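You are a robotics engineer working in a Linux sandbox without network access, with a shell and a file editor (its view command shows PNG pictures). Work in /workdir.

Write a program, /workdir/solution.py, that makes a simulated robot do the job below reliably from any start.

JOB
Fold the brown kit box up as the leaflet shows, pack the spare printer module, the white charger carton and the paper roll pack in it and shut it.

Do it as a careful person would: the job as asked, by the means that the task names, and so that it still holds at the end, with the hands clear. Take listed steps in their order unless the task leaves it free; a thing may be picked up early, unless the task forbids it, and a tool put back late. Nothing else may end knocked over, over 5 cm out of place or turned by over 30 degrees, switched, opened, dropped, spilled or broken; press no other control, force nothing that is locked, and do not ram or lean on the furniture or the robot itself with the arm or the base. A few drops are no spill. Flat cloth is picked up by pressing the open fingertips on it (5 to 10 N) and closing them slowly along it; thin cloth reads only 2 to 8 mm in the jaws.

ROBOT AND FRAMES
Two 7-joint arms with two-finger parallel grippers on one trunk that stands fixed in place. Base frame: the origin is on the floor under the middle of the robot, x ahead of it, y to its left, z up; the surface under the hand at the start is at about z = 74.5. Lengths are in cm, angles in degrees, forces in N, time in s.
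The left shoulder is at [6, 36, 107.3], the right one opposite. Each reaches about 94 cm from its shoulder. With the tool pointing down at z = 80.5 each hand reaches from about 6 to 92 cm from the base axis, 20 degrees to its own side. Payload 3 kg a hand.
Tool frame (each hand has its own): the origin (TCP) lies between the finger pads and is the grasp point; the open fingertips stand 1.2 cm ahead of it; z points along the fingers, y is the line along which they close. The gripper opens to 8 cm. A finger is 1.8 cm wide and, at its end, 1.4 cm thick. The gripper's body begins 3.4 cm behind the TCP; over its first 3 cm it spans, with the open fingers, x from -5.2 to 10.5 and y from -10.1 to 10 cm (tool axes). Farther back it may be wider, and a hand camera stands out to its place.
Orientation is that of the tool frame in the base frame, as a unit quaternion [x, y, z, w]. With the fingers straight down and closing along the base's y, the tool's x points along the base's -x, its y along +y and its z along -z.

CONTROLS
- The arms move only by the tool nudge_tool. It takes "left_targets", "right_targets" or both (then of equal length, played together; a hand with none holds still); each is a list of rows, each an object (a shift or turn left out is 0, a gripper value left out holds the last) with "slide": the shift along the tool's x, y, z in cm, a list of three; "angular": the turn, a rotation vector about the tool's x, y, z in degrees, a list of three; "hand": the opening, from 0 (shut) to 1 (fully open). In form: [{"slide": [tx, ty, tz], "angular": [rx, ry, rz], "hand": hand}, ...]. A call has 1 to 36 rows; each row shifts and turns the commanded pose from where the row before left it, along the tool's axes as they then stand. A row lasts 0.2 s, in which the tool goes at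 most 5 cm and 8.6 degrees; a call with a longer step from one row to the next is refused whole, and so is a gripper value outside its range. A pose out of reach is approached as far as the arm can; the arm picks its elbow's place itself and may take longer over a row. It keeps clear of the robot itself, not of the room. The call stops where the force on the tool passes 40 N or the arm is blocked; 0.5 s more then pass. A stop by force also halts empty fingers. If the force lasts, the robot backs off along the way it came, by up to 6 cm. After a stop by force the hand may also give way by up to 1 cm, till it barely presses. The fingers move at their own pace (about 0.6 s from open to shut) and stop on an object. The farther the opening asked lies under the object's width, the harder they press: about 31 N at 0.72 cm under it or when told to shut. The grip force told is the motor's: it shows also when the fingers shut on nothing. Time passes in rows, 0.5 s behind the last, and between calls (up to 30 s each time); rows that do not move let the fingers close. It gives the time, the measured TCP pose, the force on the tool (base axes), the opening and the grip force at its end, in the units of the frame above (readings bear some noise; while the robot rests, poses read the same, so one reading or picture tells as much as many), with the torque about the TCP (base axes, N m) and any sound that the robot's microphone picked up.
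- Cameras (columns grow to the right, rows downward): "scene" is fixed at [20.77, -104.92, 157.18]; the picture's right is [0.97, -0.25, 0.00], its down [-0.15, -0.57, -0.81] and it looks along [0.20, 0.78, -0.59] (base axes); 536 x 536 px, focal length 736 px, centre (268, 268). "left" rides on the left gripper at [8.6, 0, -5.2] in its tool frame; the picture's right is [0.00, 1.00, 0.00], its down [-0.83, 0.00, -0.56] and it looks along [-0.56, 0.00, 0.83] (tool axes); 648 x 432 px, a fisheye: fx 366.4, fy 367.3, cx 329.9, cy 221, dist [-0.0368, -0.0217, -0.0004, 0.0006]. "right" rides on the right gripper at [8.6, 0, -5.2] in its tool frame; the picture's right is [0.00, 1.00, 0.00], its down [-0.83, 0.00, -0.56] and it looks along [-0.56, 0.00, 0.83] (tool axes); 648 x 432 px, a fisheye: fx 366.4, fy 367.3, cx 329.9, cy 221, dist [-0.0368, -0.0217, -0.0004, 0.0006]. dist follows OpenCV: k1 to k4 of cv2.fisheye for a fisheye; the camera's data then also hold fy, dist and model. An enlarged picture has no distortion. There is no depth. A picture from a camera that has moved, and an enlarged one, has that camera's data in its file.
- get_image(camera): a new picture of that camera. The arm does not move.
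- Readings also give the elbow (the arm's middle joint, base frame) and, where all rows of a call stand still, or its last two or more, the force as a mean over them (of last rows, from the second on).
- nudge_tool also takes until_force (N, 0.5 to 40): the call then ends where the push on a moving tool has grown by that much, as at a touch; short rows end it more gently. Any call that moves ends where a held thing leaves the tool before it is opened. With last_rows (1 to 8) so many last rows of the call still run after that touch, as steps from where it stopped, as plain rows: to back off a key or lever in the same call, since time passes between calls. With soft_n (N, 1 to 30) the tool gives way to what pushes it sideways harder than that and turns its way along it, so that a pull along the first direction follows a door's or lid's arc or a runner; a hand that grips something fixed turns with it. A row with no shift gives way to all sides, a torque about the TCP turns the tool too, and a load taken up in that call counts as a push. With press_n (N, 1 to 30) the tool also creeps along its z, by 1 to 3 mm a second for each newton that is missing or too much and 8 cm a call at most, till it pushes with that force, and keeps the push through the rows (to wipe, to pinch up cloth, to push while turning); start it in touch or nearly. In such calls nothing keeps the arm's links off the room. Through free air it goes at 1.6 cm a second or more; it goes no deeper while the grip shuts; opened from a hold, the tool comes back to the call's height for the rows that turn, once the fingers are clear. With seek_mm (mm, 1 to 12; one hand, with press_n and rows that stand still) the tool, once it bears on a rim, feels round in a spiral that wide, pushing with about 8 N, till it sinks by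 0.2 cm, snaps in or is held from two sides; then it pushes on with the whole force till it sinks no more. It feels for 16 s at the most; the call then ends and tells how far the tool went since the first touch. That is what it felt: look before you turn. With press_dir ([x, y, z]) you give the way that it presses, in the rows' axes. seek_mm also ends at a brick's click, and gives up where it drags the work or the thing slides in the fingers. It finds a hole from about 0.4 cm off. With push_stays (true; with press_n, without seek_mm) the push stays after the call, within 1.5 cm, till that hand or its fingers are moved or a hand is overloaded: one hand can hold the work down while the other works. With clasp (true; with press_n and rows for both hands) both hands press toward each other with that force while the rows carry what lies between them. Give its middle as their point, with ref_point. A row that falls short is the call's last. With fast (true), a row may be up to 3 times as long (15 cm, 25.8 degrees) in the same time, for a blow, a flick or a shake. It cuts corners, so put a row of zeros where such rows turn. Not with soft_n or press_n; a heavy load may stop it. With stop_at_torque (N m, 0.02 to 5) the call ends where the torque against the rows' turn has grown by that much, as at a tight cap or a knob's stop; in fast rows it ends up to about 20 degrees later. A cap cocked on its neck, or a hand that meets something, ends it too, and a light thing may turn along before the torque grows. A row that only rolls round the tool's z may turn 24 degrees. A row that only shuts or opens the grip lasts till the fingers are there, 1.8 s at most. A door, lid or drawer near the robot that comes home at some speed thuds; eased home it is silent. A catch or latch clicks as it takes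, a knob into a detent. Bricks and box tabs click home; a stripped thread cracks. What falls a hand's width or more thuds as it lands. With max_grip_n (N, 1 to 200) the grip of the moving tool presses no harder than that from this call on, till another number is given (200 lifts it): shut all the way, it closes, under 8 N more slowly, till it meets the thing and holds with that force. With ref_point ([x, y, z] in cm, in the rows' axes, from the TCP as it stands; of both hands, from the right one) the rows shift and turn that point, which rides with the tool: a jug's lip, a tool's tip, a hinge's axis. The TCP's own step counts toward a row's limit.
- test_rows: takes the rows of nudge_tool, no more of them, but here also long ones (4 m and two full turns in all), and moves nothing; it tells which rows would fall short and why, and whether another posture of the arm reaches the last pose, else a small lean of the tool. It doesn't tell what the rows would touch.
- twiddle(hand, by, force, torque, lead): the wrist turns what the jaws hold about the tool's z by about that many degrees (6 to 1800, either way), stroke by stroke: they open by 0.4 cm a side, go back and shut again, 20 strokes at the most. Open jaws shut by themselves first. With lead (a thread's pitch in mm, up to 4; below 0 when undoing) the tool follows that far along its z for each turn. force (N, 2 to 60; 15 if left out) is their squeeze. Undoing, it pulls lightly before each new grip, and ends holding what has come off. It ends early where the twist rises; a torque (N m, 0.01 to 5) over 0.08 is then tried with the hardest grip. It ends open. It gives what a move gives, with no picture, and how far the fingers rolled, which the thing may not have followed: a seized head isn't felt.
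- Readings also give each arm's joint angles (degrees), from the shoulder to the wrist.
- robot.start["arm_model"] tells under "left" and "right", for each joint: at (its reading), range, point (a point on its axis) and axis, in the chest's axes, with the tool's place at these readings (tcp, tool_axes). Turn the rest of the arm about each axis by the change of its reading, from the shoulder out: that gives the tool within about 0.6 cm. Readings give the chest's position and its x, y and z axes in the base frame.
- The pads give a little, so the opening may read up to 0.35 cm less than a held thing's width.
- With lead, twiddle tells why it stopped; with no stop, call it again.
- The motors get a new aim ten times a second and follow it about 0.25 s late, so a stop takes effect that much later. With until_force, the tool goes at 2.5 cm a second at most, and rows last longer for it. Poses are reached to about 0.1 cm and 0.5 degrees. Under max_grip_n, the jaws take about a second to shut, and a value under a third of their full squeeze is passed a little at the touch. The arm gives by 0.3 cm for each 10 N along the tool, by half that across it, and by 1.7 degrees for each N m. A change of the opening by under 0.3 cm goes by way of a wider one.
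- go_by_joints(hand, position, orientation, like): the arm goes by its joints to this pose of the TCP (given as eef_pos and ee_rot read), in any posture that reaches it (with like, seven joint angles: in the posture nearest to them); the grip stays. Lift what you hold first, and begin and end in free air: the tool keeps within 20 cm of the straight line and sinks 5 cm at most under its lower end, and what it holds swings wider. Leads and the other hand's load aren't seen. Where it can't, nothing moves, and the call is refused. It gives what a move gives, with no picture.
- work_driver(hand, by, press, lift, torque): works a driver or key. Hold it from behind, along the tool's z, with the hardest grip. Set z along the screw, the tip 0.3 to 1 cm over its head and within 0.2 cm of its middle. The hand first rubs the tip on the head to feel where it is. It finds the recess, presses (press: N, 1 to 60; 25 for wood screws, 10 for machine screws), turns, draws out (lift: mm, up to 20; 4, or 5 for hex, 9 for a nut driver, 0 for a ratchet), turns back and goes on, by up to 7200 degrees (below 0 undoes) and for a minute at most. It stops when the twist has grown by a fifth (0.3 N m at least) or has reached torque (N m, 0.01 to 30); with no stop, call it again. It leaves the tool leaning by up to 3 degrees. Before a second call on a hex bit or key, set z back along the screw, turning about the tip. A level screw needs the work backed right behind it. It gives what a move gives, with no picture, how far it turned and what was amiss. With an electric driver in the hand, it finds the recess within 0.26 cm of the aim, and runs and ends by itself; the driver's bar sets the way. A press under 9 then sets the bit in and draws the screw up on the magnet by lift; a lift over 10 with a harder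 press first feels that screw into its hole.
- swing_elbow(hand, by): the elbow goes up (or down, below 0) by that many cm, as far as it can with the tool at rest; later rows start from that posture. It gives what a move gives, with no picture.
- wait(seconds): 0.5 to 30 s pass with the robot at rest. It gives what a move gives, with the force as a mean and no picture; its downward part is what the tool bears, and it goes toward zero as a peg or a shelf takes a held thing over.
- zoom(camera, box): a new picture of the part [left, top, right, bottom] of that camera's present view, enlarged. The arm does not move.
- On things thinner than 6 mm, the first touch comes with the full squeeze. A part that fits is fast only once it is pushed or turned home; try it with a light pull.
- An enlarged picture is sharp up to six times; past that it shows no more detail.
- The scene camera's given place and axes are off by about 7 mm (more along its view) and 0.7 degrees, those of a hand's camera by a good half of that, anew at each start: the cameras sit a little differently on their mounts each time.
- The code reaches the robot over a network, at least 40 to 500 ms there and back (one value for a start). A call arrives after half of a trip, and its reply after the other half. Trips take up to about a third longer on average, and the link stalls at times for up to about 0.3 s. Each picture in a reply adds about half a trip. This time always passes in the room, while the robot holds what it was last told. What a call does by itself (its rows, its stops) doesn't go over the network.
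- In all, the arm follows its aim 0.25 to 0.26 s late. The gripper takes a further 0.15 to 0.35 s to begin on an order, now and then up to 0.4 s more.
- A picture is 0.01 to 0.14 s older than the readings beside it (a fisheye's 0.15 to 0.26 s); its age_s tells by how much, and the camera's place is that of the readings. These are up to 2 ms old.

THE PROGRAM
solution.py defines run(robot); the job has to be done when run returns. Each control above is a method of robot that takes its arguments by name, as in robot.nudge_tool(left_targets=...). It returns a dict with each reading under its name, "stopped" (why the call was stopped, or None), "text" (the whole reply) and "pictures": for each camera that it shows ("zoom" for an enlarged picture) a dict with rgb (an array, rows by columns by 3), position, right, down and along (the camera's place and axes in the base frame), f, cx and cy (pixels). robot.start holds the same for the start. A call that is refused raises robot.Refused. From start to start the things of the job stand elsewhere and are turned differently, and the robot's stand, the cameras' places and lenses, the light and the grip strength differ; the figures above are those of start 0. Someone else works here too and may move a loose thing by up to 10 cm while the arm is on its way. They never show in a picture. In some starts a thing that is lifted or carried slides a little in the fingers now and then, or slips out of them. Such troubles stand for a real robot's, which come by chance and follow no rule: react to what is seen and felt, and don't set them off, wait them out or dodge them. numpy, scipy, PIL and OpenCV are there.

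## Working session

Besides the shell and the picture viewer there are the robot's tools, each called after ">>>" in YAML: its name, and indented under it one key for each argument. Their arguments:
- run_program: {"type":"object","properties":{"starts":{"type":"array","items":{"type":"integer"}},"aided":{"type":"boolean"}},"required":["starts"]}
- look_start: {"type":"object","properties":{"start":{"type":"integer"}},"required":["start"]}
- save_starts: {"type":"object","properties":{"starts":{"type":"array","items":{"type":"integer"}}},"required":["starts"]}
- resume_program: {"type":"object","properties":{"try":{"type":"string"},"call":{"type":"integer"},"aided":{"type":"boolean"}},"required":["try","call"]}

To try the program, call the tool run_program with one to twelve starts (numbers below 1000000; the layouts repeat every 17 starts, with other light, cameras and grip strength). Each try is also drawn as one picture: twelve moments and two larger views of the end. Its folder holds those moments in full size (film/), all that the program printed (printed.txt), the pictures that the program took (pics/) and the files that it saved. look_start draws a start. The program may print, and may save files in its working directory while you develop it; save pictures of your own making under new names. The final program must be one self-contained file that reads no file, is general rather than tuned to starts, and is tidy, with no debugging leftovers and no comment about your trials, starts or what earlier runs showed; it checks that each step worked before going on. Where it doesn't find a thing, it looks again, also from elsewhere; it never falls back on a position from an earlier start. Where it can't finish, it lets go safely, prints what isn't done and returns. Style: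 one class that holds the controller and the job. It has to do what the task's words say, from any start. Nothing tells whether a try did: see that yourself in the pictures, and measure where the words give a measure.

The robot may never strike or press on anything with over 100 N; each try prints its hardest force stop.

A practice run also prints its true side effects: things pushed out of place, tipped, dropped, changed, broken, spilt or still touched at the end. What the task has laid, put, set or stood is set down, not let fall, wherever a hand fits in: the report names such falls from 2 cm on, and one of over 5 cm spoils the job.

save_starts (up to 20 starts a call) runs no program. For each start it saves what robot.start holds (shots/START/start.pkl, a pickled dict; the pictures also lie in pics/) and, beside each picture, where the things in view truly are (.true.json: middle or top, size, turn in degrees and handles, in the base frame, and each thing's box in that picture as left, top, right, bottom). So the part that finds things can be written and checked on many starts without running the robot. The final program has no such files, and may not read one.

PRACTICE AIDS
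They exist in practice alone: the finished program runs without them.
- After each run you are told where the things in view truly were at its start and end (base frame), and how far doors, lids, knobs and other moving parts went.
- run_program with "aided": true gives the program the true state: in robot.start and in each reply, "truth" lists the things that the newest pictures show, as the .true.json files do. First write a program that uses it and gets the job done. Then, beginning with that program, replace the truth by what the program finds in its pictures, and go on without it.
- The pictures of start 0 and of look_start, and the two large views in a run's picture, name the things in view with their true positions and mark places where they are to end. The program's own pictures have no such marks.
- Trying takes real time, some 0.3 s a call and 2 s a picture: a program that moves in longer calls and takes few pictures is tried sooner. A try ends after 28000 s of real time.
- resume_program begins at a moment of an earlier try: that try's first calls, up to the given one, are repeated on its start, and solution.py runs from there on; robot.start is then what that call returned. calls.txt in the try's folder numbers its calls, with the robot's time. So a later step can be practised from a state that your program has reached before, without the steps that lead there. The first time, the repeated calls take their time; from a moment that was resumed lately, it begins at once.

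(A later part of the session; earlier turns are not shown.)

```bash
cd /workdir && sed -n 420,840p src/d_job.py
```

```text
        self.look_at_box(name)
        return self.folds[name] > 83

    def swing_ear(self, hand, pose_at, clearance, sweep):
        """Sweeps an ear well past square with the shut fingers and lets it spring back."""
        self.fly(hand, (*pose_at(0, clearance), 0), 10.)
        self.go(hand, *map(pose_at, np.linspace(0, sweep, 12)), step=1.2, rest=15)
        self.go(hand, *map(pose_at, (130, 110, 90, 75, 60)), step=1.5)

    def fold_front_ear(self, side):
        """Folds an ear in, then nudges its side, which has leant out meanwhile, back to upright."""
        sign, name = SIDES[side], f'{side} front ear'

        def pose_at(angle, clearance=0.):
            mirror = np.array([sign, 1, 1])
            facing = level(max(angle, 45)) * mirror
            return self.put(pointing_down(facing, facing, np.interp(angle, (30, 90, 130), (10, 6, 0))), TIP,
                            ((9.66, 7.55, 1.3) + 4 * level(angle + 90) + (1.04 + clearance) * level(angle)) * mirror)

        self.slide(name if side == 'far' else 'walls')
        self.travel(left=self.put(pointing_down(-X), TIP, (-8, 18, 13)))
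        self.pin('right', (4, -20), pointing_down(-Y), WIDEST, 16)
        self.swing_ear('left', pose_at, 4.2, 156)
        self.shift('left', 5.5 * UP)
        self.go('left', *(self.put(pointing_down(sign * X), BACK_CORNER, (x * sign, 5, z))
                          for x, z in ((12.5, 7), (12.5, 3.8), (11, 3.8))))
        self.shift('left', -2 * sign * X, step=.3, until_force=2.5)
        self.shift('left', 1.5 * sign * X, step=.5)
        self.unpin('right')
        self.folds[name] = 88.
        self.look_at_box(name)
        return self.folds[name] > 45

    def fork(self, toward, camera, finger, where, lean, gap):
        """The pose with the inner tip of the finger behind (-1) or ahead (1) at a place, and the opening."""
        side = finger * np.sign(pointing_down(camera)[:, 1] @ toward)
        return *self.put(pointing_down(camera, toward, lean), TIP + side * gap / 2 * Y, where), gap

    def fold_front_wall(self):
        """Raises the front wall, rolls its inner wall over the ears and presses the tabs into their slots."""
        def behind_inner_wall(wall, bend, distance, lean):
            return self.put(pointing_down(Y, Y, lean), BACK_CORNER, (0, 7.88, CARD / 2) + 5.12 * upright(wall)
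                            + .7 * upright(wall + bend / 2) + distance * upright(wall + bend)
                            + CARD / 2 * upright(wall + bend - 90))

        def astride(y, z, lean, gap=4.3):
            return self.fork(Y, -X, -1, (-3.3, y, z), lean, gap)

        if self.folds['front wall'] < 80:
            self.clicks = 0
        elif self.clicks >= 2:
            return True
        self.slide('walls')
        self.pin('right', (4, -10.5), pointing_down(-X, Y, .5), WIDEST, 20)
        if self.folds['front wall'] < 20:
            self.peel('left', np.array([0, 7.88, CARD / 2]), Y, 10.77, 30, 20, 5)
            self.go('left', *(behind_inner_wall(wall, bend, 3.5, lean) for wall, bend, lean in (
                (28, 20, 20), (38, 25, 20), (50, 32, 18), (65, 40, 15), (80, 48, 15), (88, 58, 15), (88, 75, 15),
                (88, 92, 15))), step=1., rest=3)
            if np.linalg.norm(self.force('left')) < 2:
                raise RuntimeError('the front wall slipped off the fingers')
            self.go('left', *(behind_inner_wall(wall, bend, 3.5, 15) for wall, bend in ((80, 65), (60, 50), (38, 30))),
                    step=1.5)
            self.shift('left', (0, 2, 5))
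        self.fly('left', astride(15.5, 7.2, 20), 13.)
        self.go('left', *(astride(*stage) for stage in (
            (11, 8, 20), (8, 8.4, 20), (6.5, 7.7, 20), (5.2, 6.6, 20), (4.3, 5.4, 20), (4.1, 4.2, 12), (4, 2.8, 5),
            (4, 2, 0))), step=.7, rest=1)
        self.press_down('right', 5)  # lets the box settle between the jaws
        for gap, z in ((3.3, 1.5), (2.3, 1.), (1.4, 1.)):  # the fingertip stays on the inner wall's face
            self.go('left', astride(8.2 - gap, z, 0, gap), step=.3, rest=3)
        self.go('left', astride(7.55, 1.1, 0, 0), rest=4, max_grip_n=200)
        if .6 < self.reply['left_opening'] < 3:
            for _ in range(3):
                if self.clicks < 2:
                    self.go('left', astride(6.1, 1.3, -2, 3.), rest=3, max_grip_n=200)
                    self.go('left', astride(7.6, 1.3, -2, 0), rest=6)
                    self.stay('left', 14, **self.pressing('left', DOWN, 27))
                    self.stay('left', 10, max_grip_n=15, **self.pressing('left', DOWN, 25))
        self.grip('left', 3.2 if self.clicks else 6., max_grip_n=200)
        self.shift('left', 5.5 * UP, step=1.5, exact=False)
        self.unpin('right')
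        self.folds['front wall'] = 90.
        self.look_at_box('front wall')
        return self.clicks > 0 and self.folds['front wall'] > 80

    def fold_back_ear(self, side):
        """Folds an ear in till it rests square; one that juts out over the back wall's crease would jam that wall."""
        sign, name = SIDES[side], f'{side} back ear'

        def pose_at(angle, clearance=0.):
            mirror = np.array([sign, -1, 1])
            facing = np.clip(angle, 80, 120) if side == 'near' else 85
            cos, sin = cos_sin(angle - facing)
            behind = .14 + .9 * cos + 2.1 * abs(sin) + clearance
            return self.put(pointing_down(level(facing) * mirror * sign), TIP,
                            mirror * ((9.66, 7.55, 2.6) + 3.6 * level(angle + 90) + behind * level(angle)))

        if side == 'near':
            self.slide('walls')
            self.pin('right', (6, -27), pointing_down(-X, X, 15), 5.6, 14)
            self.swing_ear('left', pose_at, 3.3, 161)
            self.unpin('right')
        else:
            self.carry(name)
            self.press_down('left', 22)
            self.swing_ear('right', pose_at, 3.3, 164)
        self.folds[name] = 87.
        self.look_at_box(name, middle=(0, -13))
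        return self.folds[name] > 60

    # ------------------------------------------------------------------ holding the tray

    def relax(self):
        """Takes the load off the left hand as it pinches a wall."""
        self.pinning['left'] = 0
        for _ in range(2):
            if np.linalg.norm(self.force('left')) > 3:
                position, axes = self.aim['left']
                self.go('left', (position + self.force('left') * (.015, .015, .028), axes), rest=2, until_force=40)
        self.sync('left')

    def release(self):
        self.relax()
        self.grip('left', 3.2)
        self.holding = False

    def carry(self, station):
        """Pinches the front wall, or before that is up the near side, and slides the box to a station."""
        if not self.holding:
            camera, spot = (-X, (-5, 7.55, 2)) if self.folds['front wall'] > 80 else (Y, (-9.6, 0, 2))
            self.travel(right=self.standby('right'))
            self.fly('left', (*self.put(pointing_down(camera), TIP, spot), 3.6), 9.)
            self.holding = True
            if not (.6 < self.grip('left', 0, max_grip_n=200) < 1.3 or camera is Y):
                raise RuntimeError('the front wall was not between the fingers')
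        self.relax()
        if not self.is_at(station):
            point, axes = self.where('left'), self.axes.T @ self.aim['left'][1]
            self.place = self.stations[station].copy()
            self.go('left', self.put(axes, np.zeros(3), point + .1 * UP), step=1.5, swing=3, rest=2)
            self.look_at_box(middle=(0, -13))
            self.relax()

    def tip_tray(self, angle):
        """Tips the pinched tray about its front edge, so that the lid leaves the table; gives the level pose."""
        self.relax()
        point, axes = self.where('left') + .1 * UP, self.axes.T @ self.aim['left'][1]
        tilt, edge = turn(-X, angle), 8 * Y
        self.go('left', self.put(tilt @ axes, np.zeros(3), edge + tilt @ (point - edge)), swing=2, rest=2)
        return self.put(axes, np.zeros(3), point)

    # ------------------------------------------------------------------ the lid

    def behind_lid(self, wall, lid, distance, lean=45., up_finger=0.):
        """The right hand's pose behind the lid, at a distance from its crease, for angles of wall and lid."""
        axes, normal = pointing_down(-Y, -Y, lean), upright(270 - wall - lid)
        point, proud = (BACK_CORNER - up_finger * UP, 0.) if up_finger else (TIP, .9 * abs(axes[:, 0] @ normal))
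        return self.put(axes, point, (3, -7.88, CARD / 2) + 5.17 * upright(180 - wall)
                        + distance * upright(180 - wall - lid) + (CARD / 2 + proud) * normal)

    def push_lid(self, *stages, **orders):
        self.go('right', *(self.behind_lid(*stage) for stage in stages), **orders)

    def approach_lid(self, stage, height=14.):
        position, axes = self.behind_lid(*stage)
        self.fly('right', (position - 4.5 * self.axes @ Y, axes, 6.), height)
        self.go('right', (position, axes), step=1, rest=1)

    def raise_back_wall(self, distance, *further):
        """Slides down behind the half-raised lid to near its crease and pushes the back wall upright.

        The fingers wipe to and fro on the way, or their friction would buckle the lid's crease.
        """
        stages = [(57, 35, distance), (58, 35, 10), (63, 35, 2.8), (77, 31, 3.2), (89, 30, 3.6), *further]
        rows = rows_along(self.aim['right'], [self.behind_lid(*stage) for stage in stages], .7, 8.)
        self.go('right', *((position + (1.5 if leg % 2 else -3.5) * self.axes @ X, axes)
                           for leg, (_, position, axes) in enumerate(rows)), rows[-1][1:], step=1.7, rest=6)

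    def fold_back_wall(self):
        """Raises the back wall against the ears, then lays the lid out again for its wings and flap."""
        self.carry('far wing')
        level_pose = self.tip_tray(9.5)
        self.approach_lid((7.5, 3.8, 19.1, 35, 2.6))
        self.go('left', level_pose, swing=2, rest=2)
        self.press_down('left', 22)
        self.push_lid(*((wall, .65 * wall, 19.4, 35, 2.6) for wall in (15, 24, 33)),
                      *((wall, .65 * wall, 16.1, 40) for wall in (42, 49, 56)), step=1.5, rest=1)
        self.raise_back_wall(15.5)
        raised = .6 < np.linalg.norm(self.force('right')) < 10  # more means that the lid has buckled and jammed
        self.push_lid((72, 30, 4), (66, 30, 9), (55, 28, 13, 40), (32, 16, 17, 40), step=2)
        self.shift('right', -5 * Y)
        arc = [self.put(pointing_down(-X), TIP, (0, -7.88, CARD) + 19 * upright(180 - angle))
               for angle in (76, 60, 45, 30, 15, 1.5)]
        self.fly('right', (*arc[0], 0), 27.)
        self.go('right', *arc[1:], step=1.5, rest=8)
        self.shift('right', 9 * UP, step=2)
        self.folds.update({'back wall': 2., 'lid': 6.})
        self.look_at_box(middle=(0, -13))
        return raised

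    def pinch_over(self, crease, outward, camera, height):
        """Bends a panel of the lid by shutting the leaning jaws on its edge and rolling them over."""
        def jaws(lean, z=height, out=0.):
            return self.put(turn(-X, 10) @ pointing_down(camera, outward, lean), TIP + 2.2 * UP,
                            crease + z * UP + out * outward + .25 * Y)

        level_pose = self.tip_tray(7)
        self.fly('right', (*jaws(30, 8, 1.3), WIDEST))
        self.go('right', jaws(30, out=1.3), jaws(30), step=1, rest=1)
        self.grip('right', 0)
        self.go('right', *map(jaws, (15, 0, -15, -30)), swing=5, rest=1)
        self.go('right', jaws(0), jaws(15), (*jaws(15), 5.), swing=6, rest=3)
        self.go('left', level_pose, swing=2, rest=2)

    def fold_wing(self, side):
        """Creases a wing of the lid nearly flat, so that it springs back to square."""
        outward, name = SIDES[side] * X, f'{side} wing'
        crease = 9.2 * outward - 22 * Y

        def ahead(out, z, lean):
            return self.fork(outward, -Y, 1, crease + out * outward + z * UP, lean, 5.)

        self.carry('far wing' if side == 'far' else 'lid')
        if self.folds[name] < 45:
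            self.pinch_over(crease, outward, -Y, 2.)
        else:
            self.fly('right', ahead(3.8, 3, 0), 10.)
        self.press_down('left', 26)
        self.go('right', ahead(2.2, 3.8, 0), ahead(0, 3.8, -8), ahead(-2.2, 3.3, -10), step=.8, rest=1)
        self.go('right', ahead(-3.6, 2.2, -7), ahead(-4.4, 1.2, -4), step=.6, rest=15)
        self.go('right', ahead(-3.5, 3, -4), ahead(-1, 5, -4), ahead(.5, 7, 0), ahead(.5, 12, 0), step=1.5)
        self.folds[name] = 92.
        self.look_at_box(name, middle=(0, -16))
        return self.folds[name] > 85

    def fold_flap(self):
        """Creases the flap only part of the way: its spring against the front wall keeps the lid shut."""
        self.carry('lid')
        self.pinch_over(-27.85 * Y, -Y, -X, 3.)
        self.shift('right', 9 * UP, step=1.5)
        self.folds['flap'] = 62.
        self.look_at_box('flap', middle=(0, -16))
        return self.folds['flap'] > 35

    # ------------------------------------------------------------------ packing and shutting

    def is_packed(self, name):
        """Tells whether a thing was last seen in its place in the tray, clear of where wings and flap come down."""
        error = self.things[name] - (*placed((*THINGS[name].place, 0), self.place)[:2], self.place[2])
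        return np.all(np.abs(error[:2] @ self.axes[:2, :2]) < (.7, .9)) and abs((error[2] + 90) % 180 - 90) < 8

    def pack(self, last):
        """Packs the things in their order as far as this one; after a mishap each is looked at again."""
        if self.holding:
            self.release()
            self.look_at_box()
        if self.dropped:
            self.retrieve()
        while last not in self.packed:
            name = list(THINGS)[len(self.packed)]
            if not self.stow(name):
                return False
            self.packed.append(name)
        return True

    def stow(self, name):
        """Puts a thing in its place in the tray unless it lies there; tells whether it is seen there."""
        thing = THINGS[name]
        self.look_at_thing(name)
        if self.is_packed(name):
            return True
        if self.is_awkward(name):
            self.put_aside(name, self.look_for_things([name]))
            self.look_at_thing(name)
        grasp = self.grasps(name)[0]
        self.pick(grasp)
        tip = (thing.place[0] + thing.off, thing.place[1], CARD + thing.size[2] - thing.depth)
        self.set_down(grasp, self.put(pointing_down(-X), TIP, tip))
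        self.things[name] = np.array([*placed((*thing.place, 0), self.place)[:2], self.place[2]])
        shot = self.look('left', self.place, 32)
        if not self.locate(shot):
            self.look_at_box()
        place = self.find_thing(shot, name, near=self.things[name], floor=CARD)
        if place is None:
            return False
        self.things[name] = place
        return self.is_packed(name)

    def block_tray(self):
        """Holds the tray by the top of its front wall, with the left hand leant out of the lid's way."""
        if np.any(np.abs(self.place - self.stations['lid']) > (2.5, 2.5, 6)):
            self.slide('lid')
        self.travel(right=self.standby('right'))
        position, axes = self.put(pointing_down(Y, Y, 42), CAMERA_CORNER, (-4, 7.9, 6.1))
        self.fly('left', (position + .5 * UP, axes, 1.6))
        self.sync('left')
        self.go('left', (position, axes), rest=1)
        self.touch_down('left', 18)

    def lift_lid(self):
        """Swings the lid upright by the crease of its flap, then walks the two fingers over that crease."""
        def rocked(distance, ahead, lower):
            position, axes = self.behind_lid(56, 38, distance, 40, .2)
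            spin = self.axes @ turn(UP, 14 * ahead) @ turn(Y, 14 * lower) @ self.axes.T
            return position + (axes - spin @ axes) @ BACK_CORNER, spin @ axes

        wall = self.folds['back wall']
        lid = max(self.folds['lid'], 9 - wall)
        self.approach_lid((wall, lid, 14.8, 35, .2), 26.)
        self.push_lid(*((*angles, 14.8, 35, .2) for angles in ((15, 22), (30, 27), (43, 32))
                        if sum(angles) > wall + lid), (56, 38, 14.8, 35, .2), step=1.5, rest=1)
        self.sync('right')
        self.go('right', rocked(14.8, -1, 0), rocked(13.8, -1, 1), rocked(13.8, 1, 1), rocked(12.8, 1, 0), swing=5)

    def shut(self):
        """Swings the lid over, tucks the flap in behind the front wall and presses the lid home."""
        def on_flap(lid, flap, distance):
            return self.fork(Y, -X, 1, (-2, -7.88, 5.31) + 14.8 * upright(lid) + distance * upright(lid - flap)
                             + CARD / 2 * upright(lid - flap + 90), 27, 4.)

        def backstop(y, z):
            return self.put(pointing_down(-Y, -Y, 30), BACK_CORNER, (3, y, z))

        self.look_at_box(middle=(0, -13))
        self.block_tray()
        self.lift_lid()
        self.folds.update({'back wall': 20., 'lid': 30.})
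        self.raise_back_wall(12.5, (89, 43, 5))
        self.unpin('left')
        self.shift('left', (0, 7, 3.5))
        self.push_lid((88, 53, 5), (88, 63, 5), step=.4, rest=1)
        position, axes, gap = on_flap(45, 62, 3)
        self.go('left', (position + self.axes @ (-2, 8, -1), axes, gap), (position + self.axes @ (-4, 7, 9), axes),
                rest=2)
        self.folds.update({'back wall': 89., 'lid': 60.})
        if not self.locate(self.shoot('left', self.place), 'lid') or self.folds['lid'] < 30:
            raise RuntimeError('the lid is not seen leaning over the tray')
        self.push_lid((88, 63, 5), step=.4, rest=1)
        position, axes, gap = on_flap(45, 62, 3)
        self.go('left', (position + self.axes @ (0, 2, 0), axes), rest=1)
        self.sync('left')
        self.go('left', *(on_flap(lid, 62, 3) for lid in (38, 31, 23)), step=1, rest=1)
        self.shift('right', (0, -.7, 1.2), step=.6)
        self.go('right', backstop(-9.5, 7.5), backstop(-9.5, 4.2), step=1, rest=1)
        self.sync('left', 'right')
        self.go('right', backstop(-8.02, 4.2), step=.5, rest=1)
        for bend in (111, 121):
            if not self.go('left', *(on_flap(*stage) for stage in (
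                    (23, 80, 2.8), (22, 95, 2.6), (21, bend, 2.5), (17, bend, 2.5), (13, bend - 3, 2.5))),
                    step=.3, rest=2, until_force=9):
                break
            self.go('left', on_flap(22, 95, 2.6), step=.5)
        else:
            raise RuntimeError('the flap does not go in behind the front wall')
        rear = self.where('left', TIP - gap / 2 * Y)
        self.go('left', self.fork(Y, -X, -1, rear, 10, gap), self.fork(Y, -X, -1, rear - .8 * UP, -4, gap),
                swing=4, rest=1)
        self.shift('left', (5.1 - self.where('left', TIP)[2]) * UP, step=.3, until_force=10)
        self.shift('left', 4 * UP, step=.5)
        self.shift('right', -3 * Y, step=.5)
        self.folds.update({'back wall': 88., 'lid': 94., 'flap': 86.})
        self.look_at_box('lid', middle=(0, 3), heading=265., lean=5.)
        return self.folds['back wall'] + self.folds['lid'] > 176

    # ------------------------------------------------------------------ the job

    def steps(self):
        """The job in its order: what is to be done, the method, its arguments and the creases that it bends."""
        return [
            ('find the blank', self.survey, (), ()),
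            ('clear the work area', self.clear_the_way, (), ()),
            *((f'fold the {side} side', self.fold_side, (side,), (f'{side} side',)) for side in SIDES),
            *((f'fold the {side} front ear', self.fold_front_ear, (side,), (f'{side} front ear',))
              for side in ('far', 'near')),
            ('fold and lock the front wall', self.fold_front_wall, (), ('front wall',)),
            *((f'fold the {side} back ear', self.fold_back_ear, (side,), (f'{side} back ear',)) for side in SIDES),
            ('fold the back wall', self.fold_back_wall, (), ('back wall', 'lid')),
            ('fold the far wing', self.fold_wing, ('far',), ('far wing',)),
            ('fold the flap', self.fold_flap, (), ('flap',)),
            ('fold the near wing', self.fold_wing, ('near',), ('near wing',)),
            *((f'pack the {name}', self.pack, (name,), ()) for name in THINGS),
            ('shut the lid', self.shut, (), ('back wall', 'lid', 'flap')),
        ]

    def attempt(self, what, step, arguments, creases):
        """Does a step till its check is met; after a mishap it lets go and looks at the box anew."""
        for _ in range(5):
            try:
                if step(*arguments):
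                    return True
                print(f'{what}: did not take')
            except Exception as trouble:
                print(f'{what}: {trouble}')
                self.recover(creases)
        return False

    def recover(self, creases):
        self.packed = []
        for _ in range(2):
            try:
                self.let_go()
                if self.stations:
                    self.look_at_box(*creases)
                return
            except Exception as trouble:
                print(f'while letting go: {trouble}')

    def work(self):
        steps = self.steps()
        while steps and self.attempt(*steps[0]):
            steps.pop(0)
        try:
            self.let_go()
        except Exception as trouble:
            print(f'while letting go: {trouble}')
        print(f'Not done: {"; ".join(step[0] for step in steps)}.' if steps else 'The box is folded, packed and shut.')


def run(robot):
    KitBoxPacker(robot).work()
```

```bash
cd /workdir && cat src/a_head.py src/b_ctl.py; cat /tmp/t117.py; cat mk.sh
```

```text
"""Folds the kit box as its leaflet shows, packs three things in it and shuts it.

Lengths are in cm, angles in degrees, forces in N. The box frame has its origin on the table under
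the middle of the box's floor; Y points to the front wall and X to the far side, away from the robot.
"""
from types import SimpleNamespace

import cv2
import numpy as np
from scipy.ndimage import map_coordinates
from scipy.optimize import approx_fprime, minimize
from scipy.spatial.transform import Rotation

X, Y, UP = np.eye(3)
DOWN = -UP
TABLE = 74.5
HANDS = ('left', 'right')

# The robot, with points of the hand in its tool frame.
SHOULDER = {'left': np.array([6., 36.]), 'right': np.array([6., -36.])}
LEAST_HEADING = {'left': -45., 'right': 70.}  # where each wrist's range of camera headings begins
TIP = np.array([0, 0, 1.2])
BACK_CORNER = np.array([-.9, 0, 1.2])  # the fingertips' edge away from the camera
CAMERA_CORNER = np.array([.9, 0, 1.2])
CAMERA = np.array([8.6, 0, -5.2])
CAMERA_AXES = np.array([[0, 1, 0], [-.8272, 0, -.562], [-.562, 0, .8272]]).T
HAND_OUTLINE = np.array([(x, y, -3.4) for x in (-3, 3) for y in (-10.1, 10.1)] + [(10.5, -2, -3.4), (10.5, 2, -3.4)]
                        + [(x, y, -18) for x in (-6, 6) for y in (-6, 6)])
WIDEST = 8.

# The blank, lying flat: each panel's parent, a point of its crease, its outward direction, its outline.
CARD = .28
PANELS = {
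    'floor': (None, None, None, [(-9.65, -7.88), (9.65, -7.88), (9.65, 7.88), (-9.65, 7.88)]),
    'front wall': ('floor', (0, 7.88), Y, [(-9.75, 7.88), (9.75, 7.88), (9.75, 13), (-9.75, 13)]),
    'wall top': ('front wall', (0, 13), Y, [(-9.35, 13), (9.35, 13), (9.35, 13.7), (-9.35, 13.7)]),
    'inner wall': ('wall top', (0, 13.7), Y, [(-9.35, 13.7), (9.35, 13.7), (9.1, 18.65), (-9.1, 18.65)]),
    'back wall': ('floor', (0, -7.88), -Y, [(-9.65, -7.88), (9.65, -7.88), (9.65, -13.05), (-9.65, -13.05)]),
    'lid': ('back wall', (0, -13.05), -Y, [(-9.2, -13.05), (9.2, -13.05), (9.2, -27.85), (-9.2, -27.85)]),
    'flap': ('lid', (0, -27.85), -Y, [(-8.7, -27.85), (8.7, -27.85), (7.5, -32.15), (-7.5, -32.15)]),
}
SIDES = {'near': -1, 'far': 1}
ENDS = {'back': -1, 'front': 1}
for _side, _x in SIDES.items():
    PANELS[f'{_side} side'] = ('floor', (9.66 * _x, 0), X * _x, np.multiply(
        [(9.66, -7.7), (14.7, -7.7), (14.7, 7.7), (9.66, 7.7)], (_x, 1)))
    PANELS[f'{_side} wing'] = ('lid', (9.2 * _x, 0), X * _x, np.multiply(
        [(9.2, -13.7), (10, -13.9), (10.9, -14.5), (11.8, -15.5), (12.7, -16.9), (13.45, -18.4),
         (13.45, -25.6), (9.2, -27.25)], (_x, 1)))
    PANELS[f'{_side} tab'] = ('inner wall', (0, 18.65), Y, np.multiply(
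        [(3.6, 18.65), (7, 18.65), (6.8, 18.95), (3.8, 18.95)], (_x, 1)))
    for _end, _y in ENDS.items():
        PANELS[f'{_side} {_end} ear'] = (f'{_side} side', (0, 7.55 * _y), Y * _y, np.multiply(
            [(9.95, 7.55), (14.55, 7.55), (14.55, 11.6), (13.55, 13.55), (9.95, 13.55)], (_x, _y)))
WALLS = ('near side', 'far side', 'front wall')

# Pictures are redrawn as maps of the table's plane, with a colour class for each cell.
CELL = .125
UNSEEN, MAT, BROWN, PALE, GREEN, BLUE, YELLOW, RED, DARK = range(9)

# What is packed: size (the jaws close across its second figure), by how much it looks smaller, its colours,
# its place in the box, how far off its middle it is gripped, and how far the fingertips reach down its sides.
MODULE, CARTON, ROLLS = 'printer module', 'charger carton', 'paper roll pack'
THINGS = {
    MODULE: SimpleNamespace(size=(7.1, 5.6, 3.2), slimmer=(.8, .7, .1), colours=(DARK, PALE, YELLOW),
                            place=(-4.3, 1.25), off=0., depth=1.6),
    CARTON: SimpleNamespace(size=(7., 4.5, 2.8), slimmer=(0, 0, 0), colours=(PALE, BLUE, DARK),
                            place=(0., -4.5), off=1., depth=1.5),
    ROLLS: SimpleNamespace(size=(6., 5.7, 3.), slimmer=(0, 0, 0), colours=(PALE, GREEN, DARK),
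                           place=(4.9, 1.25), off=.2, depth=1.9),
}
MODULE_SECTION = [(-2.75, 1.55), (2.7, 1.1), (.8, -1.5), (-2.25, -1.25)]

# The places (x, y, heading) at which both arms can work on the box without meeting each other,
# with the points of the box frame that card or hands reach there on the leaflet's side.
STATIONS = {
    'near side': ((42, -10, -5), [(15.5, 13.5, 0), (15.5, -13.5, 0), (14.5, -25.6, 0)]),
    'far side': ((42, -16, -8), [(26.2, -3.5, 2.6), (26.2, -7.5, 2.6), (15.5, 13.5, 0), (14.5, -25.6, 0)]),
    'far front ear': ((42, -16, -8), [(24.2, 18, 4), (21.4, 20.8, 4), (24.8, 7.1, 5.3), (14.5, -25.6, 0)]),
    'walls': ((42, -16, -8), [(10.5, 19, 0), (14, -13.5, 0), (14.5, -25.6, 0)]),
    'far back ear': ((42, -16, -8), [(25.4, -9, 7.2), (25.4, -15, 7.2), (14.5, -25.6, 0)]),
    'far wing': ((43, -8, -5), [(21.2, -19, 0), (21.2, -25, 0), (11, 8, 0)]),
    'lid': ((50, -2, -5), [(11.5, 8, 0), (12.5, -8, 0), (12.5, -36, 0)]),
}
LEAFLET_SLOPE = .65  # how far its face leans back for each cm of height


def unit(vector):
    return np.asarray(vector, float) / np.linalg.norm(vector)


def cos_sin(angle):
    return np.cos(np.radians(angle)), np.sin(np.radians(angle))


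def level(heading):
    """The level unit vector with this heading."""
    return np.array([*cos_sin(heading), 0.])


def upright(angle):
    """The unit vector of the YZ plane that is raised from Y by this angle."""
    return np.array([0., *cos_sin(angle)])


def turn(axis, angle):
    return Rotation.from_rotvec(unit(axis) * angle, degrees=True).as_matrix()


def pointing_down(camera, toward=X, lean=0.):
    """Tool axes with the fingers down and the camera on the given side, the hand leant toward a side."""
    return turn(np.cross(UP, toward), lean) @ np.column_stack([camera, np.cross(DOWN, camera), DOWN])


def rows_along(start, way, step, swing):
    """Rows of nudge_tool along a list of (position, axes[, opening]), each with where it leads."""
    (position, axes), rows = start, []
    for goal, goal_axes, *opening in way:
        spin = Rotation.from_matrix(axes.T @ goal_axes).as_rotvec(degrees=True)
        count = max(1, int(np.ceil(max(np.linalg.norm(goal - position) / step, np.linalg.norm(spin) / swing))))
        shift = (goal - position) / count
        for _ in range(count):
            row = {'slide': (axes.T @ shift).tolist(), 'angular': (spin / count).tolist()}
            if opening:
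                row['hand'] = float(np.clip(opening[0] / WIDEST, 0, 1))
            position = position + shift
            axes = axes @ Rotation.from_rotvec(spin / count, degrees=True).as_matrix()
            rows.append((row, position, axes, *opening))
    return rows


def project(picture, rays):
    """Pixels of a fisheye picture for rays given in the camera's axes."""
    radius = np.maximum(np.hypot(rays[..., 0], rays[..., 1]), 1e-9)
    angle = np.arctan2(radius, rays[..., 2])
    scale = angle * np.polyval([*picture['dist'][::-1], 1], angle ** 2) / radius
    return np.stack([picture['cx'] - .5 + picture['f'] * rays[..., 0] * scale,
                     picture['cy'] - .5 + picture['fy'] * rays[..., 1] * scale], -1).astype(np.float32)


def shadow(points, eye):
    """Where points seem to lie on the table as seen from the eye."""
    return eye[:2] + (points[..., :2] - eye[:2]) * (eye[2] - TABLE) / (eye[2] - points[..., 2:])


def placed(points, place):
    """Base coordinates of points of a body that stands on the table at (x, y, heading)."""
    return np.asarray(points, float) @ turn(UP, place[2]).T + [place[0], place[1], TABLE]


def folded(folds):
    """Each panel's rotation and shift from its flat position, for the given crease angles.

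    The roll-over goes with the front wall, which only stands upright once it is locked.
    """
    frames = {}
    folds = {**folds, 'wall top': np.interp(folds['front wall'], (10, 50, 80), (0, 40, 81)),
             'inner wall': np.interp(folds['front wall'], (50, 80), (0, 99))}
    for name, (parent, crease, outward, _) in PANELS.items():
        if parent is None:
            frames[name] = np.eye(3), np.zeros(3)
            continue
        axes, shift = frames[parent]
        hinge, bend = np.array([*crease, CARD / 2]), turn(np.cross(outward, UP), folds[name])
        frames[name] = axes @ bend, shift + axes @ (hinge - bend @ hinge)
    return frames


def prism(outline, height):
    return np.array([[(*corner, z) for corner in outline] for z in (0, height)], float)


def body_of(name, margin=0.):
    """The corners of a convex body that looks like this thing, standing at the origin."""
    length, width, height = np.subtract(THINGS[name].size, THINGS[name].slimmer) + (2 * margin, 2 * margin, 0)
    if name != ROLLS:
        return prism([(x * length / 2, y * width / 2) for x in (-1, 1) for y in (-1, 1)], height)
    return np.array([(x * (length - height + height * np.sin(t)) / 2, y * width / 2, height / 2 * (1 + np.cos(t)))
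                     for x in (-1, 1) for y in (-1, 1) for t in np.linspace(0, np.pi, 7)])


def corners_of(name, sides):
    """The corners of a thing about its middle, with its three sides along these directions."""
    if name == MODULE:
        return np.array([(x, y, z) for x in (-3.35, 3.35) for y, z in MODULE_SECTION]) @ sides.T
    return (body_of(name) - THINGS[name].size[2] / 2 * UP).reshape(-1, 3) @ sides.T


def disc_mean(mask, radius):
    """The share of set cells within this radius of each cell."""
    size = 2 * int(radius / CELL) + 1
    disc = cv2.getStructuringElement(cv2.MORPH_ELLIPSE, (size, size)).astype(np.float32)
    return cv2.filter2D(mask.astype(np.float32), -1, disc / disc.sum())


class KitBoxPacker:
    """The controller and the job. A step that goes wrong raises RuntimeError or returns False."""

    def __init__(self, robot):
        self.robot, self.reply = robot, robot.start
        self.aim = {hand: self.pose(hand) for hand in HANDS}  # the commanded poses
        self.mounts = {hand: np.zeros(6) for hand in HANDS}  # each camera's shift and turn on its mount
        self.rim_spots = {name: self.spots_along(np.array(panel[3], float)) for name, panel in PANELS.items()}
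        self.place = np.array([45., -15., 0.])  # the box's x, y and heading; found in the survey
        self.folds = {name: 0. for name in PANELS if name != 'floor'}
        self.things = {}  # where each thing was seen last
        self.leaflet = None  # the ends of its foot
        self.edge = 0.  # the x at which the table begins
        self.stations = {}
        self.holding = False  # whether the left hand pinches a wall
        self.load = None  # the grasp with which the left hand carries a thing
        self.dropped = None  # the thing that slipped out or eluded the fingers, till it lies flat on the mat
        self.doubted = np.zeros(2)  # the place that a thing seemed to have left; if it is seen there again, it has not
        self.packed = []  # the things that were seen in their places since the last mishap
        self.pinning = dict.fromkeys(HANDS, 0)  # the force with which each hand holds the card down
        self.clicks = 0  # how many tabs were heard to go home

    # ------------------------------------------------------------------ moving

    @property
    def axes(self):
        return turn(UP, self.place[2])

    def pose(self, hand):
        return (np.array(self.reply[f'{hand}_eef_pos'], float),
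                Rotation.from_quat(self.reply[f'{hand}_ee_rot']).as_matrix())

    def force(self, hand):
        return np.array(self.reply.get(f'{hand}_mean force', self.reply[f'{hand}_force']), float)

    def put(self, axes, point, where):
        """The tool pose with these axes that has a point of the tool at a place, all in the box frame."""
        return placed(np.asarray(where, float) - axes @ point, self.place), self.axes @ axes

    def where(self, hand, point=(0, 0, 0), measured=False):
        """Where a point of the tool is, in the box frame."""
        position, axes = self.pose(hand) if measured else self.aim[hand]
        return self.axes.T @ (position + axes @ point - placed((0, 0, 0), self.place))

    def move(self, step=4., swing=8., rest=0, exact=True, again=3, **orders):
        """Leads one or both hands along their ways; tells whether a touch ended the move."""
        rows = {hand: rows_along(self.aim[hand], orders.pop(hand), step, swing) for hand in HANDS if hand in orders}
        count = max(map(len, rows.values())) + rest
        for way in rows.values():
            way += [({}, *way[-1][1:])] * (count - len(way))
        for first in range(0, count, 36):
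            parts = {hand: way[first:first + 36] for hand, way in rows.items()}
            self.reply = self.robot.nudge_tool(
                **{f'{hand}_targets': [row[0] for row in part] for hand, part in parts.items()}, **orders)
            stopped = self.reply['stopped']
            self.clicks += sum(line.count('click') for line in self.reply['text'].split('\n') if 'heard' in line)
            if stopped and again and self.shrug_off(stopped, rows):
                done = min(first + int(stopped.split()[3]), count - 1)
                return self.move(step, swing, 0, exact, again - 1, **orders,
                                 **{hand: [row[1:] for row in way[done:]] for hand, way in rows.items()})
            missed = [self.follow(hand, part, orders) for hand, part in parts.items()]
            if stopped and 'until_force' not in orders:
                raise RuntimeError(stopped)
            if exact and any(missed):
                raise RuntimeError('a pose was out of reach')
            if stopped:
                return True
        return False

    def shrug_off(self, stopped, moving):
        """Tells whether a move may go on after this stop, and makes the hands ready for that.

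        It may where card has only come away from both fingers, or the hand that holds it down was jolted.
        """
        jolted = [hand for hand in HANDS if self.pinning[hand] and hand not in moving and f'({hand} hand)' in stopped]
        harmless = not (self.holding or self.load) if 'left the tool' in stopped else jolted
        if not harmless:
            return False
        self.sync(*moving, *jolted)
        for hand in jolted:
            self.press_down(hand, .8 * self.pinning[hand])
        return True

    def follow(self, hand, rows, orders):
        """Keeps track of a hand's commanded pose after a call; tells whether it fell short."""
        position, axes = self.pose(hand)
        short, stopped = f'{hand} hand out of reach' in self.reply['text'], self.reply['stopped']
        if short or stopped and 'until_force' not in orders:
            self.aim[hand] = position, axes
        elif stopped:
            passed = rows_along(self.aim[hand], [row[1:3] for row in rows], .02, 8.)
            self.aim[hand] = min(passed, key=lambda row: np.linalg.norm(row[1] - position))[1:]
        else:
            self.aim[hand] = rows[-1][1:3]
        if 'press_n' in orders:
            aim, aim_axes = self.aim[hand]
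            push = aim_axes @ orders['press_dir']
            self.aim[hand] = aim + push * ((position - aim) @ push + .025 * orders['press_n']), aim_axes
        return short and np.linalg.norm(position - rows[-1][1]) > .6

    def sync(self, *hands):
        """Takes the drift out of the commanded poses of hands that bear no load."""
        self.aim.update({hand: self.pose(hand) for hand in hands})

    def go(self, hand, *way, **orders):
        return self.move(**{hand: list(way)}, **orders)

    def shift(self, hand, by, **orders):
        """Shifts a hand by a vector of the box frame."""
        position, axes = self.aim[hand]
        return self.go(hand, (position + self.axes @ by, axes), **orders)

    def stay(self, hand, rows, **orders):
        self.go(hand, self.aim[hand], rest=rows - 1, **orders)

    def grip(self, hand, opening, **orders):
        self.go(hand, (*self.aim[hand], opening), rest=5, **orders)
        return self.reply[f'{hand}_opening']

    def pressing(self, hand, direction, force):
        return dict(press_n=force, press_dir=(self.aim[hand][1].T @ self.axes @ direction).tolist())

    @staticmethod
    def wrist_way(hand, start, end):
        """Tool axes between two others, with the wrist turning the way that its range allows."""
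        def split(axes):
            tilt = Rotation.align_vectors([axes[:, 2]], [DOWN])[0]
            camera = tilt.inv().apply(axes[:, 0])
            return np.array([*tilt.as_rotvec(),
                             (np.degrees(np.arctan2(camera[1], camera[0])) - LEAST_HEADING[hand]) % 360
                             + LEAST_HEADING[hand]])

        return [Rotation.from_rotvec(mix[:3]).as_matrix() @ pointing_down(level(mix[3]))
                for mix in np.linspace(split(start), split(end), 5)[1:]]

    def travel(self, height=14., exact=True, **goals):
        """Takes hands up to this height over the table, across and down to their goals."""
        ways = {}
        for hand, (goal, goal_axes, *opening) in goals.items():
            position, axes = self.aim[hand]
            start, end = (np.array([*point[:2], max(point[2], TABLE + height)]) for point in (position, goal))
            across = zip(np.linspace(start, end, 5)[1:], self.wrist_way(hand, axes, goal_axes))
            ways[hand] = [(start, axes), *((*pose, *opening) for pose in across), (goal, goal_axes)]
        self.move(**ways, rest=1, exact=exact)
        self.sync(*goals)

    def fly(self, hand, goal, height=14.):
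        """Travels to just over a pose, then settles into it with the drift of the flight taken out."""
        self.travel(height, **{hand: (goal[0] + .7 * UP, *goal[1:])})
        self.go(hand, goal, step=.5)

    def untwist(self):
        """Brings back the elbow of each arm that has wound itself up and whose hand is in free air."""
        for hand in HANDS:
            (position, axes), joints = self.aim[hand], self.reply[f'{hand}_joint angles']
            if position[2] > TABLE + 24 and abs(joints[0] - joints[2]) > 32:
                share = (joints[0] + joints[2]) / 2
                self.reply = self.robot.go_by_joints(
                    hand=hand, position=position.tolist(), orientation=Rotation.from_matrix(axes).as_quat().tolist(),
                    like=[share, -15, share, joints[3], 0, *joints[5:]])
                self.sync(hand)

    @staticmethod
    def standby(hand):
        return np.array([44., 30. if hand == 'left' else -48., TABLE + 26]), pointing_down(-X)

    def pin(self, hand, spot, axes, opening, force):
        """Holds the card down with the fingertips at a spot of the box frame."""
        lowest = CAMERA_CORNER if axes[2, 0] < 0 else BACK_CORNER
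        self.fly(hand, (*self.put(axes, lowest, (*spot, 1.2)), opening))
        self.touch_down(hand, force)

    def touch_down(self, hand, force):
        if not self.shift(hand, 3 * DOWN, step=.4, until_force=3):
            raise RuntimeError('there was nothing to press on')
        self.press_down(hand, force)

    def press_down(self, hand, force):
        self.pinning[hand] = force
        self.stay(hand, 7, push_stays=True, **self.pressing(hand, DOWN, force))

    def unpin(self, hand):
        """Takes the load off a pressing hand. A stop by force as the card comes free does no harm."""
        self.pinning[hand] = 0
        self.shift(hand, .9 * UP, step=.3, until_force=40)
        self.sync(hand)

    def let_go(self):
        """Puts back what is carried, lets go of the box and takes both hands up and away.

        A hand that holds the card down rises last, so that the other one cannot lift the box.
        """
        grasp, self.load = self.load, None
        if grasp and abs(self.reply['left_opening'] - grasp.width) < 1:
            self.set_down(grasp, grasp.pose)
        elif grasp:
            self.dropped = grasp.name
            self.things[grasp.name] = np.array([*self.aim['left'][0][:2], 0])
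        if self.holding:
            self.release()
        for hand in sorted(HANDS, key=self.pinning.get):
            if self.aim[hand][0][2] < TABLE + 12:
                opening = self.reply[f'{hand}_opening']
                if opening > .15 and self.reply[f'{hand}_gripper_force'] > 3:
                    self.grip(hand, opening + 3)
                self.unpin(hand)
                self.shift(hand, 5 * UP, step=1.5, exact=False)
        self.travel(20., exact=False, **{hand: self.standby(hand) for hand in HANDS})

import sys; sys.path.insert(0,'/workdir')
from mkstate import *
ns=build(); d='runs/095_start117'; J=job(ns,pickle.load(open(d+'/state_340.pkl','rb'))[0]); print(J.leaflet,J.things)
pics=[f for f in sorted(glob.glob(d+'/pics/*.png')) if '/000' not in f]; k=-1
for l in open(d+'/log.txt'):
    if l.startswith('#') and 'shoot:' in l:
        k+=1
        if int(l.split()[0][1:])>353: break
print(pics[k]); name='paper roll pack'; J.things[name]=np.array([69.4,13.1,0])
s=shot(J,pics[k],J.things[name]); sg=J.signs_of(s,name); own=(sg>0)&(s.classes!=8)
print(J.best_spot(s,ns['disc_mean'](own,2.4),own,J.things[name],24))
PAL=np.array([(0,0,0),(90,140,60),(60,110,170),(230,230,230),(0,255,0),(255,80,0),(0,255,255),(0,0,255),(60,60,60)],np.uint8)
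im=PAL[s.classes].copy(); im[own]=(255,0,255)
for p in J.leaflet: cv2.circle(im,((p-s.corner)/.125).astype(int).tolist(),5,(0,255,255),-1)
cv2.imwrite('pics/v.png',cv2.hconcat([cv2.imread(pics[k]),cv2.resize(im,(432,432),interpolation=cv2.INTER_AREA)]))
#!/bin/bash
# ./mk.sh final | ./mk.sh [run call] ; env STOP, V
cd /workdir; cat src/a_head.py src/b_ctl.py src/c_see.py src/d_job.py > solution.py
if [ "$1" != final ]; then
  if [ -n "$1" ]; then S=$(base64 -w0 runs/$1/state_$2.pkl); else S=""; fi
  echo "STATE='$S'; OFFSET=${2:-0}; STOP='$STOP'; VERBOSE=${V:-0}" >> solution.py; cat src/dev.py >> solution.py
fi
python3 -c "import ast;ast.parse(open('solution.py').read())"
```

```bash
cd /workdir && python3 /tmp/t117.py && ls runs/095_start117/ | head -50 && grep -n -i "leaflet" -A3 start0/pics/000_scene.true.json 2>/dev/null | head -30; ls shots | head -30
```

```text
[[ 68.66 -41.38]
 [ 67.9   -1.5 ]] {'charger carton': array([ 49.86,  -6.06, 175.22]), 'paper roll pack': array([69.16, 13.  , -0.54]), 'printer module': array([ 45.99,   0.06, 175.89])}
runs/095_start117/pics/405_left.png
[76.9  -3.15]
calls.txt
film
film.png
joints.txt
log.txt
pics
printed.txt
solution.py
state_0.pkl
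state_127.pkl
state_13.pkl
state_144.pkl
state_161.pkl
state_194.pkl
state_205.pkl
state_216.pkl
state_240.pkl
state_258.pkl
state_274.pkl
state_289.pkl
state_310.pkl
state_340.pkl
state_63.pkl
state_97.pkl
0
1
10
11
12
13
14
15
16
2
3
4
5
6
7
8
9
```

View /workdir/pics/v.png

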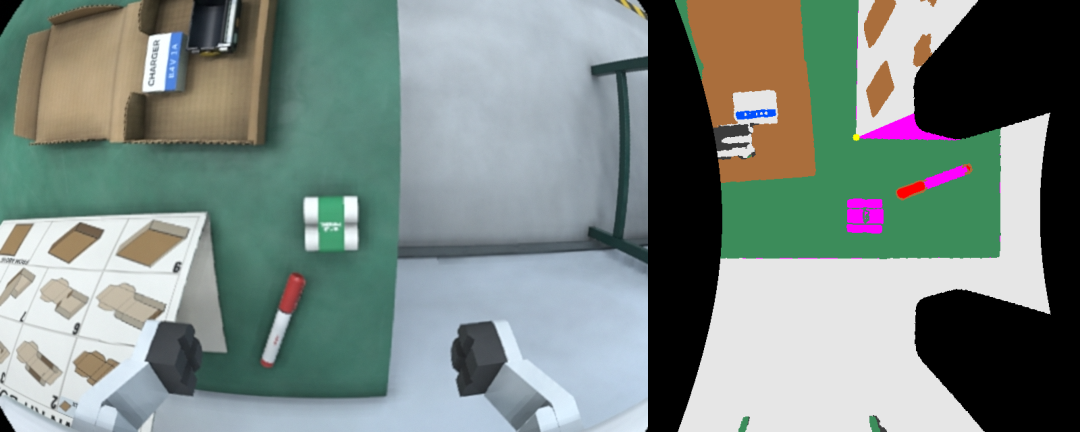

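```bash
cd /workdir && cat src/dev.py; cat lie.sh; cat sub.py; ls t_*.py; grep -h "pick" runs/0[89]*/log.txt | head -5
```

```text
import json, pickle, base64, time
np.set_printoptions(suppress=True, precision=2, linewidth=200)
class Spy:
    def __init__(s, robot): s.r=robot; s.start=robot.start; s.Refused=robot.Refused; s.n=OFFSET; s.truth={}; s.see(robot.start); s.log=open('log.txt','w'); s.owner=None
    def see(s, r):
        for t in r.get('truth',[]): s.truth[t['name']]=t
    def angles(s): return ' '.join(f"{''.join(w[0] for w in k[14:].split())}={t['now']:.0f}" for k,t in sorted(s.truth.items()) if 'now' in t and abs(t['now'])>.5)
    def __getattr__(s, name):
        def call(**kw):
            import sys
            r=getattr(s.r,name)(**kw); s.n+=1; old=dict(s.truth); s.see(r); o=s.owner; extra=''
            for t in r.get('truth',[]):
                if 'now' in t or t['name'] not in old or 'centre' not in t or 'inside' in t['name'] or 'divider' in t['name'] or 'kit box' in t['name']: continue
                d=np.subtract(t['centre'],old[t['name']]['centre'])
                if 'left_eef_pos' in r and any(k in t['name'] for k in THINGS) and np.linalg.norm(np.subtract(r['left_eef_pos'],t['centre']))<4 and r['left_gripper_force']>5:
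                    extra+=f" HELD{np.round(Rotation.from_quat(r['left_ee_rot']).inv().apply(np.subtract(t['centre'],r['left_eef_pos'])),1)}t{t['tilt']}"
                elif np.linalg.norm(d)>(.5 if 'box' not in t['name'] else 2.5): extra+=f" MOVED {t['name'][-8:]}{np.round(d,1)}t{t.get('tilt')}"
            f=sys._getframe(); names=[]
            while f and len(names)<3:
                if f.f_code.co_name not in ('call','move','go','shift','stay','fly','travel'): names.append(f'{f.f_code.co_name}:{f.f_lineno}')
                f=f.f_back
            line=f"#{s.n} {r.get('time',0):.0f} {'<'.join(names[:2])} "
            if name=='nudge_tool':
                for h in HANDS:
                    if h+'_targets' in kw: line+=f"{h[0]}{o.axes.T@(r[h+'_eef_pos']-placed((0,0,0),o.place))} F{np.round(o.axes.T@r.get(h+'_mean force',r[h+'_force']),1)} o{r[h+'_opening']} "
                b=s.truth.get('brown kit box')
                if b: line+=f"box{np.round(o.axes.T@(b['centre']-placed((0,0,0),o.place)),1)} {(b['yaw']-o.place[2])%360-180:.0f} "
                line+=s.angles()+(' STOP '+r['stopped'][:150] if r['stopped'] else '')
                for h in HANDS:
                    if h+'_targets' in kw and o.leaflet is not None:
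                        p,R=o.aim[h]; worst=-9
                        for row in kw[h+'_targets']:
                            p=p+R@row.get('slide',[0,0,0]); R=R@Rotation.from_rotvec(row.get('angular',[0,0,0]),degrees=True).as_matrix()
                            pts=p+HAND_OUTLINE@R.T; pts=pts[pts[:,2]<TABLE+28]
                            if len(pts): worst=max(worst,o.past_leaflet(pts).max())
                        if worst>0: line+=f' !!LEAFLET {h} {worst:.1f}'
                line+=''.join(' !!'+l.replace('out of reach, approached as far as the arm can','OOR')[:200] for l in r['text'].split('\n') if 'out of reach' in l or 'heard' in l)
            if 'left_elbow' in r:
                with open('joints.txt','a') as f: f.write(f"#{s.n} {names[0]} "+' '.join(f"{h[0]} {np.round(r[h+'_eef_pos']).astype(int)} q{np.round(r[h+'_joint angles']).astype(int)} e{np.round(r[h+'_elbow']).astype(int)}" for h in HANDS)+'\n')
            s.log.write(line+extra+'\n'); s.log.flush()
            return r
        return call
class Dev(KitBoxPacker):
    KEYS=('mounts','place','folds','things','leaflet','edge','stations','holding','load','dropped','doubted','packed','pinning','clicks','aim')
    def attempt(self, what, step, arguments, creases):
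        pickle.dump(({k:getattr(self,k) for k in self.KEYS},what),open(f'state_{self.robot.n}.pkl','wb'))
        self.robot.log.write(f'== {what} at {self.robot.n}\n')
        if STOP and what.startswith(STOP): return False
        ok=super().attempt(what, step, arguments, creases)
        b=self.robot.truth.get('brown kit box')
        e=np.array([*(self.place[:2]-b['centre'][:2]),(self.place[2]-b['yaw'])%360-180]) if b else self.place
        line=f"#{self.robot.n} {what[5:]} {'' if ok else 'FAILED'} {e} "+' '.join(f'{self.folds[c]:.0f}' for c in creases)
        self.robot.log.write('   '+line+' | '+self.robot.angles()+'\n')
        if what.startswith('find'): self.robot.log.write(f'   {self.mounts} {self.leaflet} {self.stations}\n')
        if VERBOSE or not ok: print(line)
        return ok
    def locate(self, shot, *unsure):
        ok=super().locate(shot,*unsure)
        self.robot.log.write(f"   locate {ok} {self.place} share {self.fit_box([shot],self.place,self.folds)[3]:.2f} "+' '.join(f"{''.join(w[0] for w in k.split())}={v:.0f}" for k,v in self.folds.items() if v)+'\n')
        return ok
    def find_thing(self, shot, name, **kw):
        p=super().find_thing(shot,name,**kw); t=[t for k,t in self.robot.truth.items() if name in k]
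        self.robot.log.write(f"   find {name} {p} true {[(x['centre'],x['yaw'],x['tilt']) for x in t]}\n")
        return p
    def recover(self, creases):
        import traceback; self.robot.log.write('   TROUBLE '+' | '.join(l.strip() for l in traceback.format_exc().split('\n')[-8:] if 'line' in l or 'Error' in l or 'Refused' in l).replace('File ','')[-300:]+'\n')
        super().recover(creases)
    def shift_of(self, name):
        place=self.things[name]; d=super().shift_of(name); t=[t for k,t in self.robot.truth.items() if name in k]
        self.robot.log.write(f"   shift {name} {d} true {[np.round(x['centre'][:2]-place[:2],2) for x in t]}\n")
        return d
    def look_at_dropped(self):
        name=self.dropped; m,s=lie=super().look_at_dropped(); t=[t for k,t in self.robot.truth.items() if name in k]
        line=f"   lie {name[-6:]} {self.axes.T@(m-placed((0,0,0),self.place))} tilt {np.degrees(np.arccos(abs(s[2,2]))):.0f} h {self.things[name][2]%180:.0f} slopes {s[2]} cost {self.grasps(name,True,lie)[0].cost:.1f} | "+''.join(f"err {np.round(m-x['centre'],1)} tilt {x['tilt']} yaw {x['yaw']%180:.0f} {x['foot_top_z']}" for x in t)
        self.robot.log.write(line+'\n')
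        return lie
    def steps(self):
        steps=super().steps()
        while FIRST and steps[0][0]!=FIRST: steps.pop(0)
        return steps
def run(robot):
    global FIRST
    spy=Spy(robot); job=spy.owner=Dev(spy); FIRST=None
    if STATE:
        state,FIRST=pickle.loads(base64.b64decode(STATE)); job.__dict__.update(state)
    job.work()
#!/bin/bash
grep -h "DROP\|lie \|TROUB.*Error\|passed its\|LEAF\|OOR\|draw_along.*STOP" runs/$1*/log.txt | sed 's/TROUBLE.*| /TROUBLE /; s/^.*draw_along.*STOP.*/   draw/; s/slopes \[[^]]*\]//; s/ box\[.*STOP/ STOP/' | cut -c1-150
def sub(f,a,b):
    s=open(f).read(); assert s.count(a)==1,(f,a[:80],s.count(a)); open(f,'w').write(s.replace(a,b))
def between(f,a,b,new):
    s=open(f).read(); assert s.count(a)==1,(f,a,s.count(a)); i=s.index(a); j=s.index(b,i); open(f,'w').write(s[:i]+new+s[j:])
A,B,S,J='src/a_head.py','src/b_ctl.py','src/c_see.py','src/d_job.py'
t_22.py
t_43.py
t_46.py
t_col.py
t_find.py
t_fit.py
t_hov.py
t_hov2.py
t_lay.py
t_lie.py
t_lie2.py
t_loc.py
t_mod.py
t_scan.py
t_see.py
t_sh.py
t_sv.py
t_tint.py
#283 661 pick:899<drop:1628 l[10.52 21.47  6.26] F[0.6 0.3 0.1] o7.21 box[0.  0.1 0.1] -0 fw=90 iw=96 lbe=84 lfe=90 llw=91 ls=90 l=5 lf=57 rbe=87 rfe=90 rlw=93 rs=90 wt=84
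#284 662 pick:899<drop:1628 l[10.69 21.37  5.22] F[ 0.2 -0.4  0.4] o7.21 box[0.  0.1 0.1] -0 fw=90 iw=96 lbe=84 lfe=90 llw=91 ls=90 l=5 lf=57 rbe=87 rfe=90 rlw=93 rs=90 wt=84
#286 664 pick:902<drop:1628 l[10.72 21.39  2.61] F[ 0.4  0.4 -0.4] o7.21 box[0.  0.1 0.1] -0 fw=90 iw=96 lbe=84 lfe=90 llw=91 ls=90 l=5 lf=57 rbe=87 rfe=90 rlw=93 rs=90 wt=84
#287 666 grip:307<pick:904 l[10.71 21.4   2.62] F[-0.  -0.1 -0.1] o5.56 box[0.  0.1 0.1] -0 fw=90 iw=96 lbe=84 lfe=90 llw=91 ls=90 l=5 lf=57 rbe=87 rfe=90 rlw=93 rs=90 wt=84 HELD[0.1 0.  1. ]t1
#288 668 pick:909<drop:1628 l[10.76 21.37  9.12] F[ 0.8  0.4 -0.5] o5.56 box[0.  0.1 0.1] -0 fw=90 iw=96 lbe=84 lfe=90 llw=91 ls=90 l=5 lf=57 rbe=87 rfe=90 rlw=93 rs=90 wt=84 HELD[0.1 0.1 1. ]t1
```

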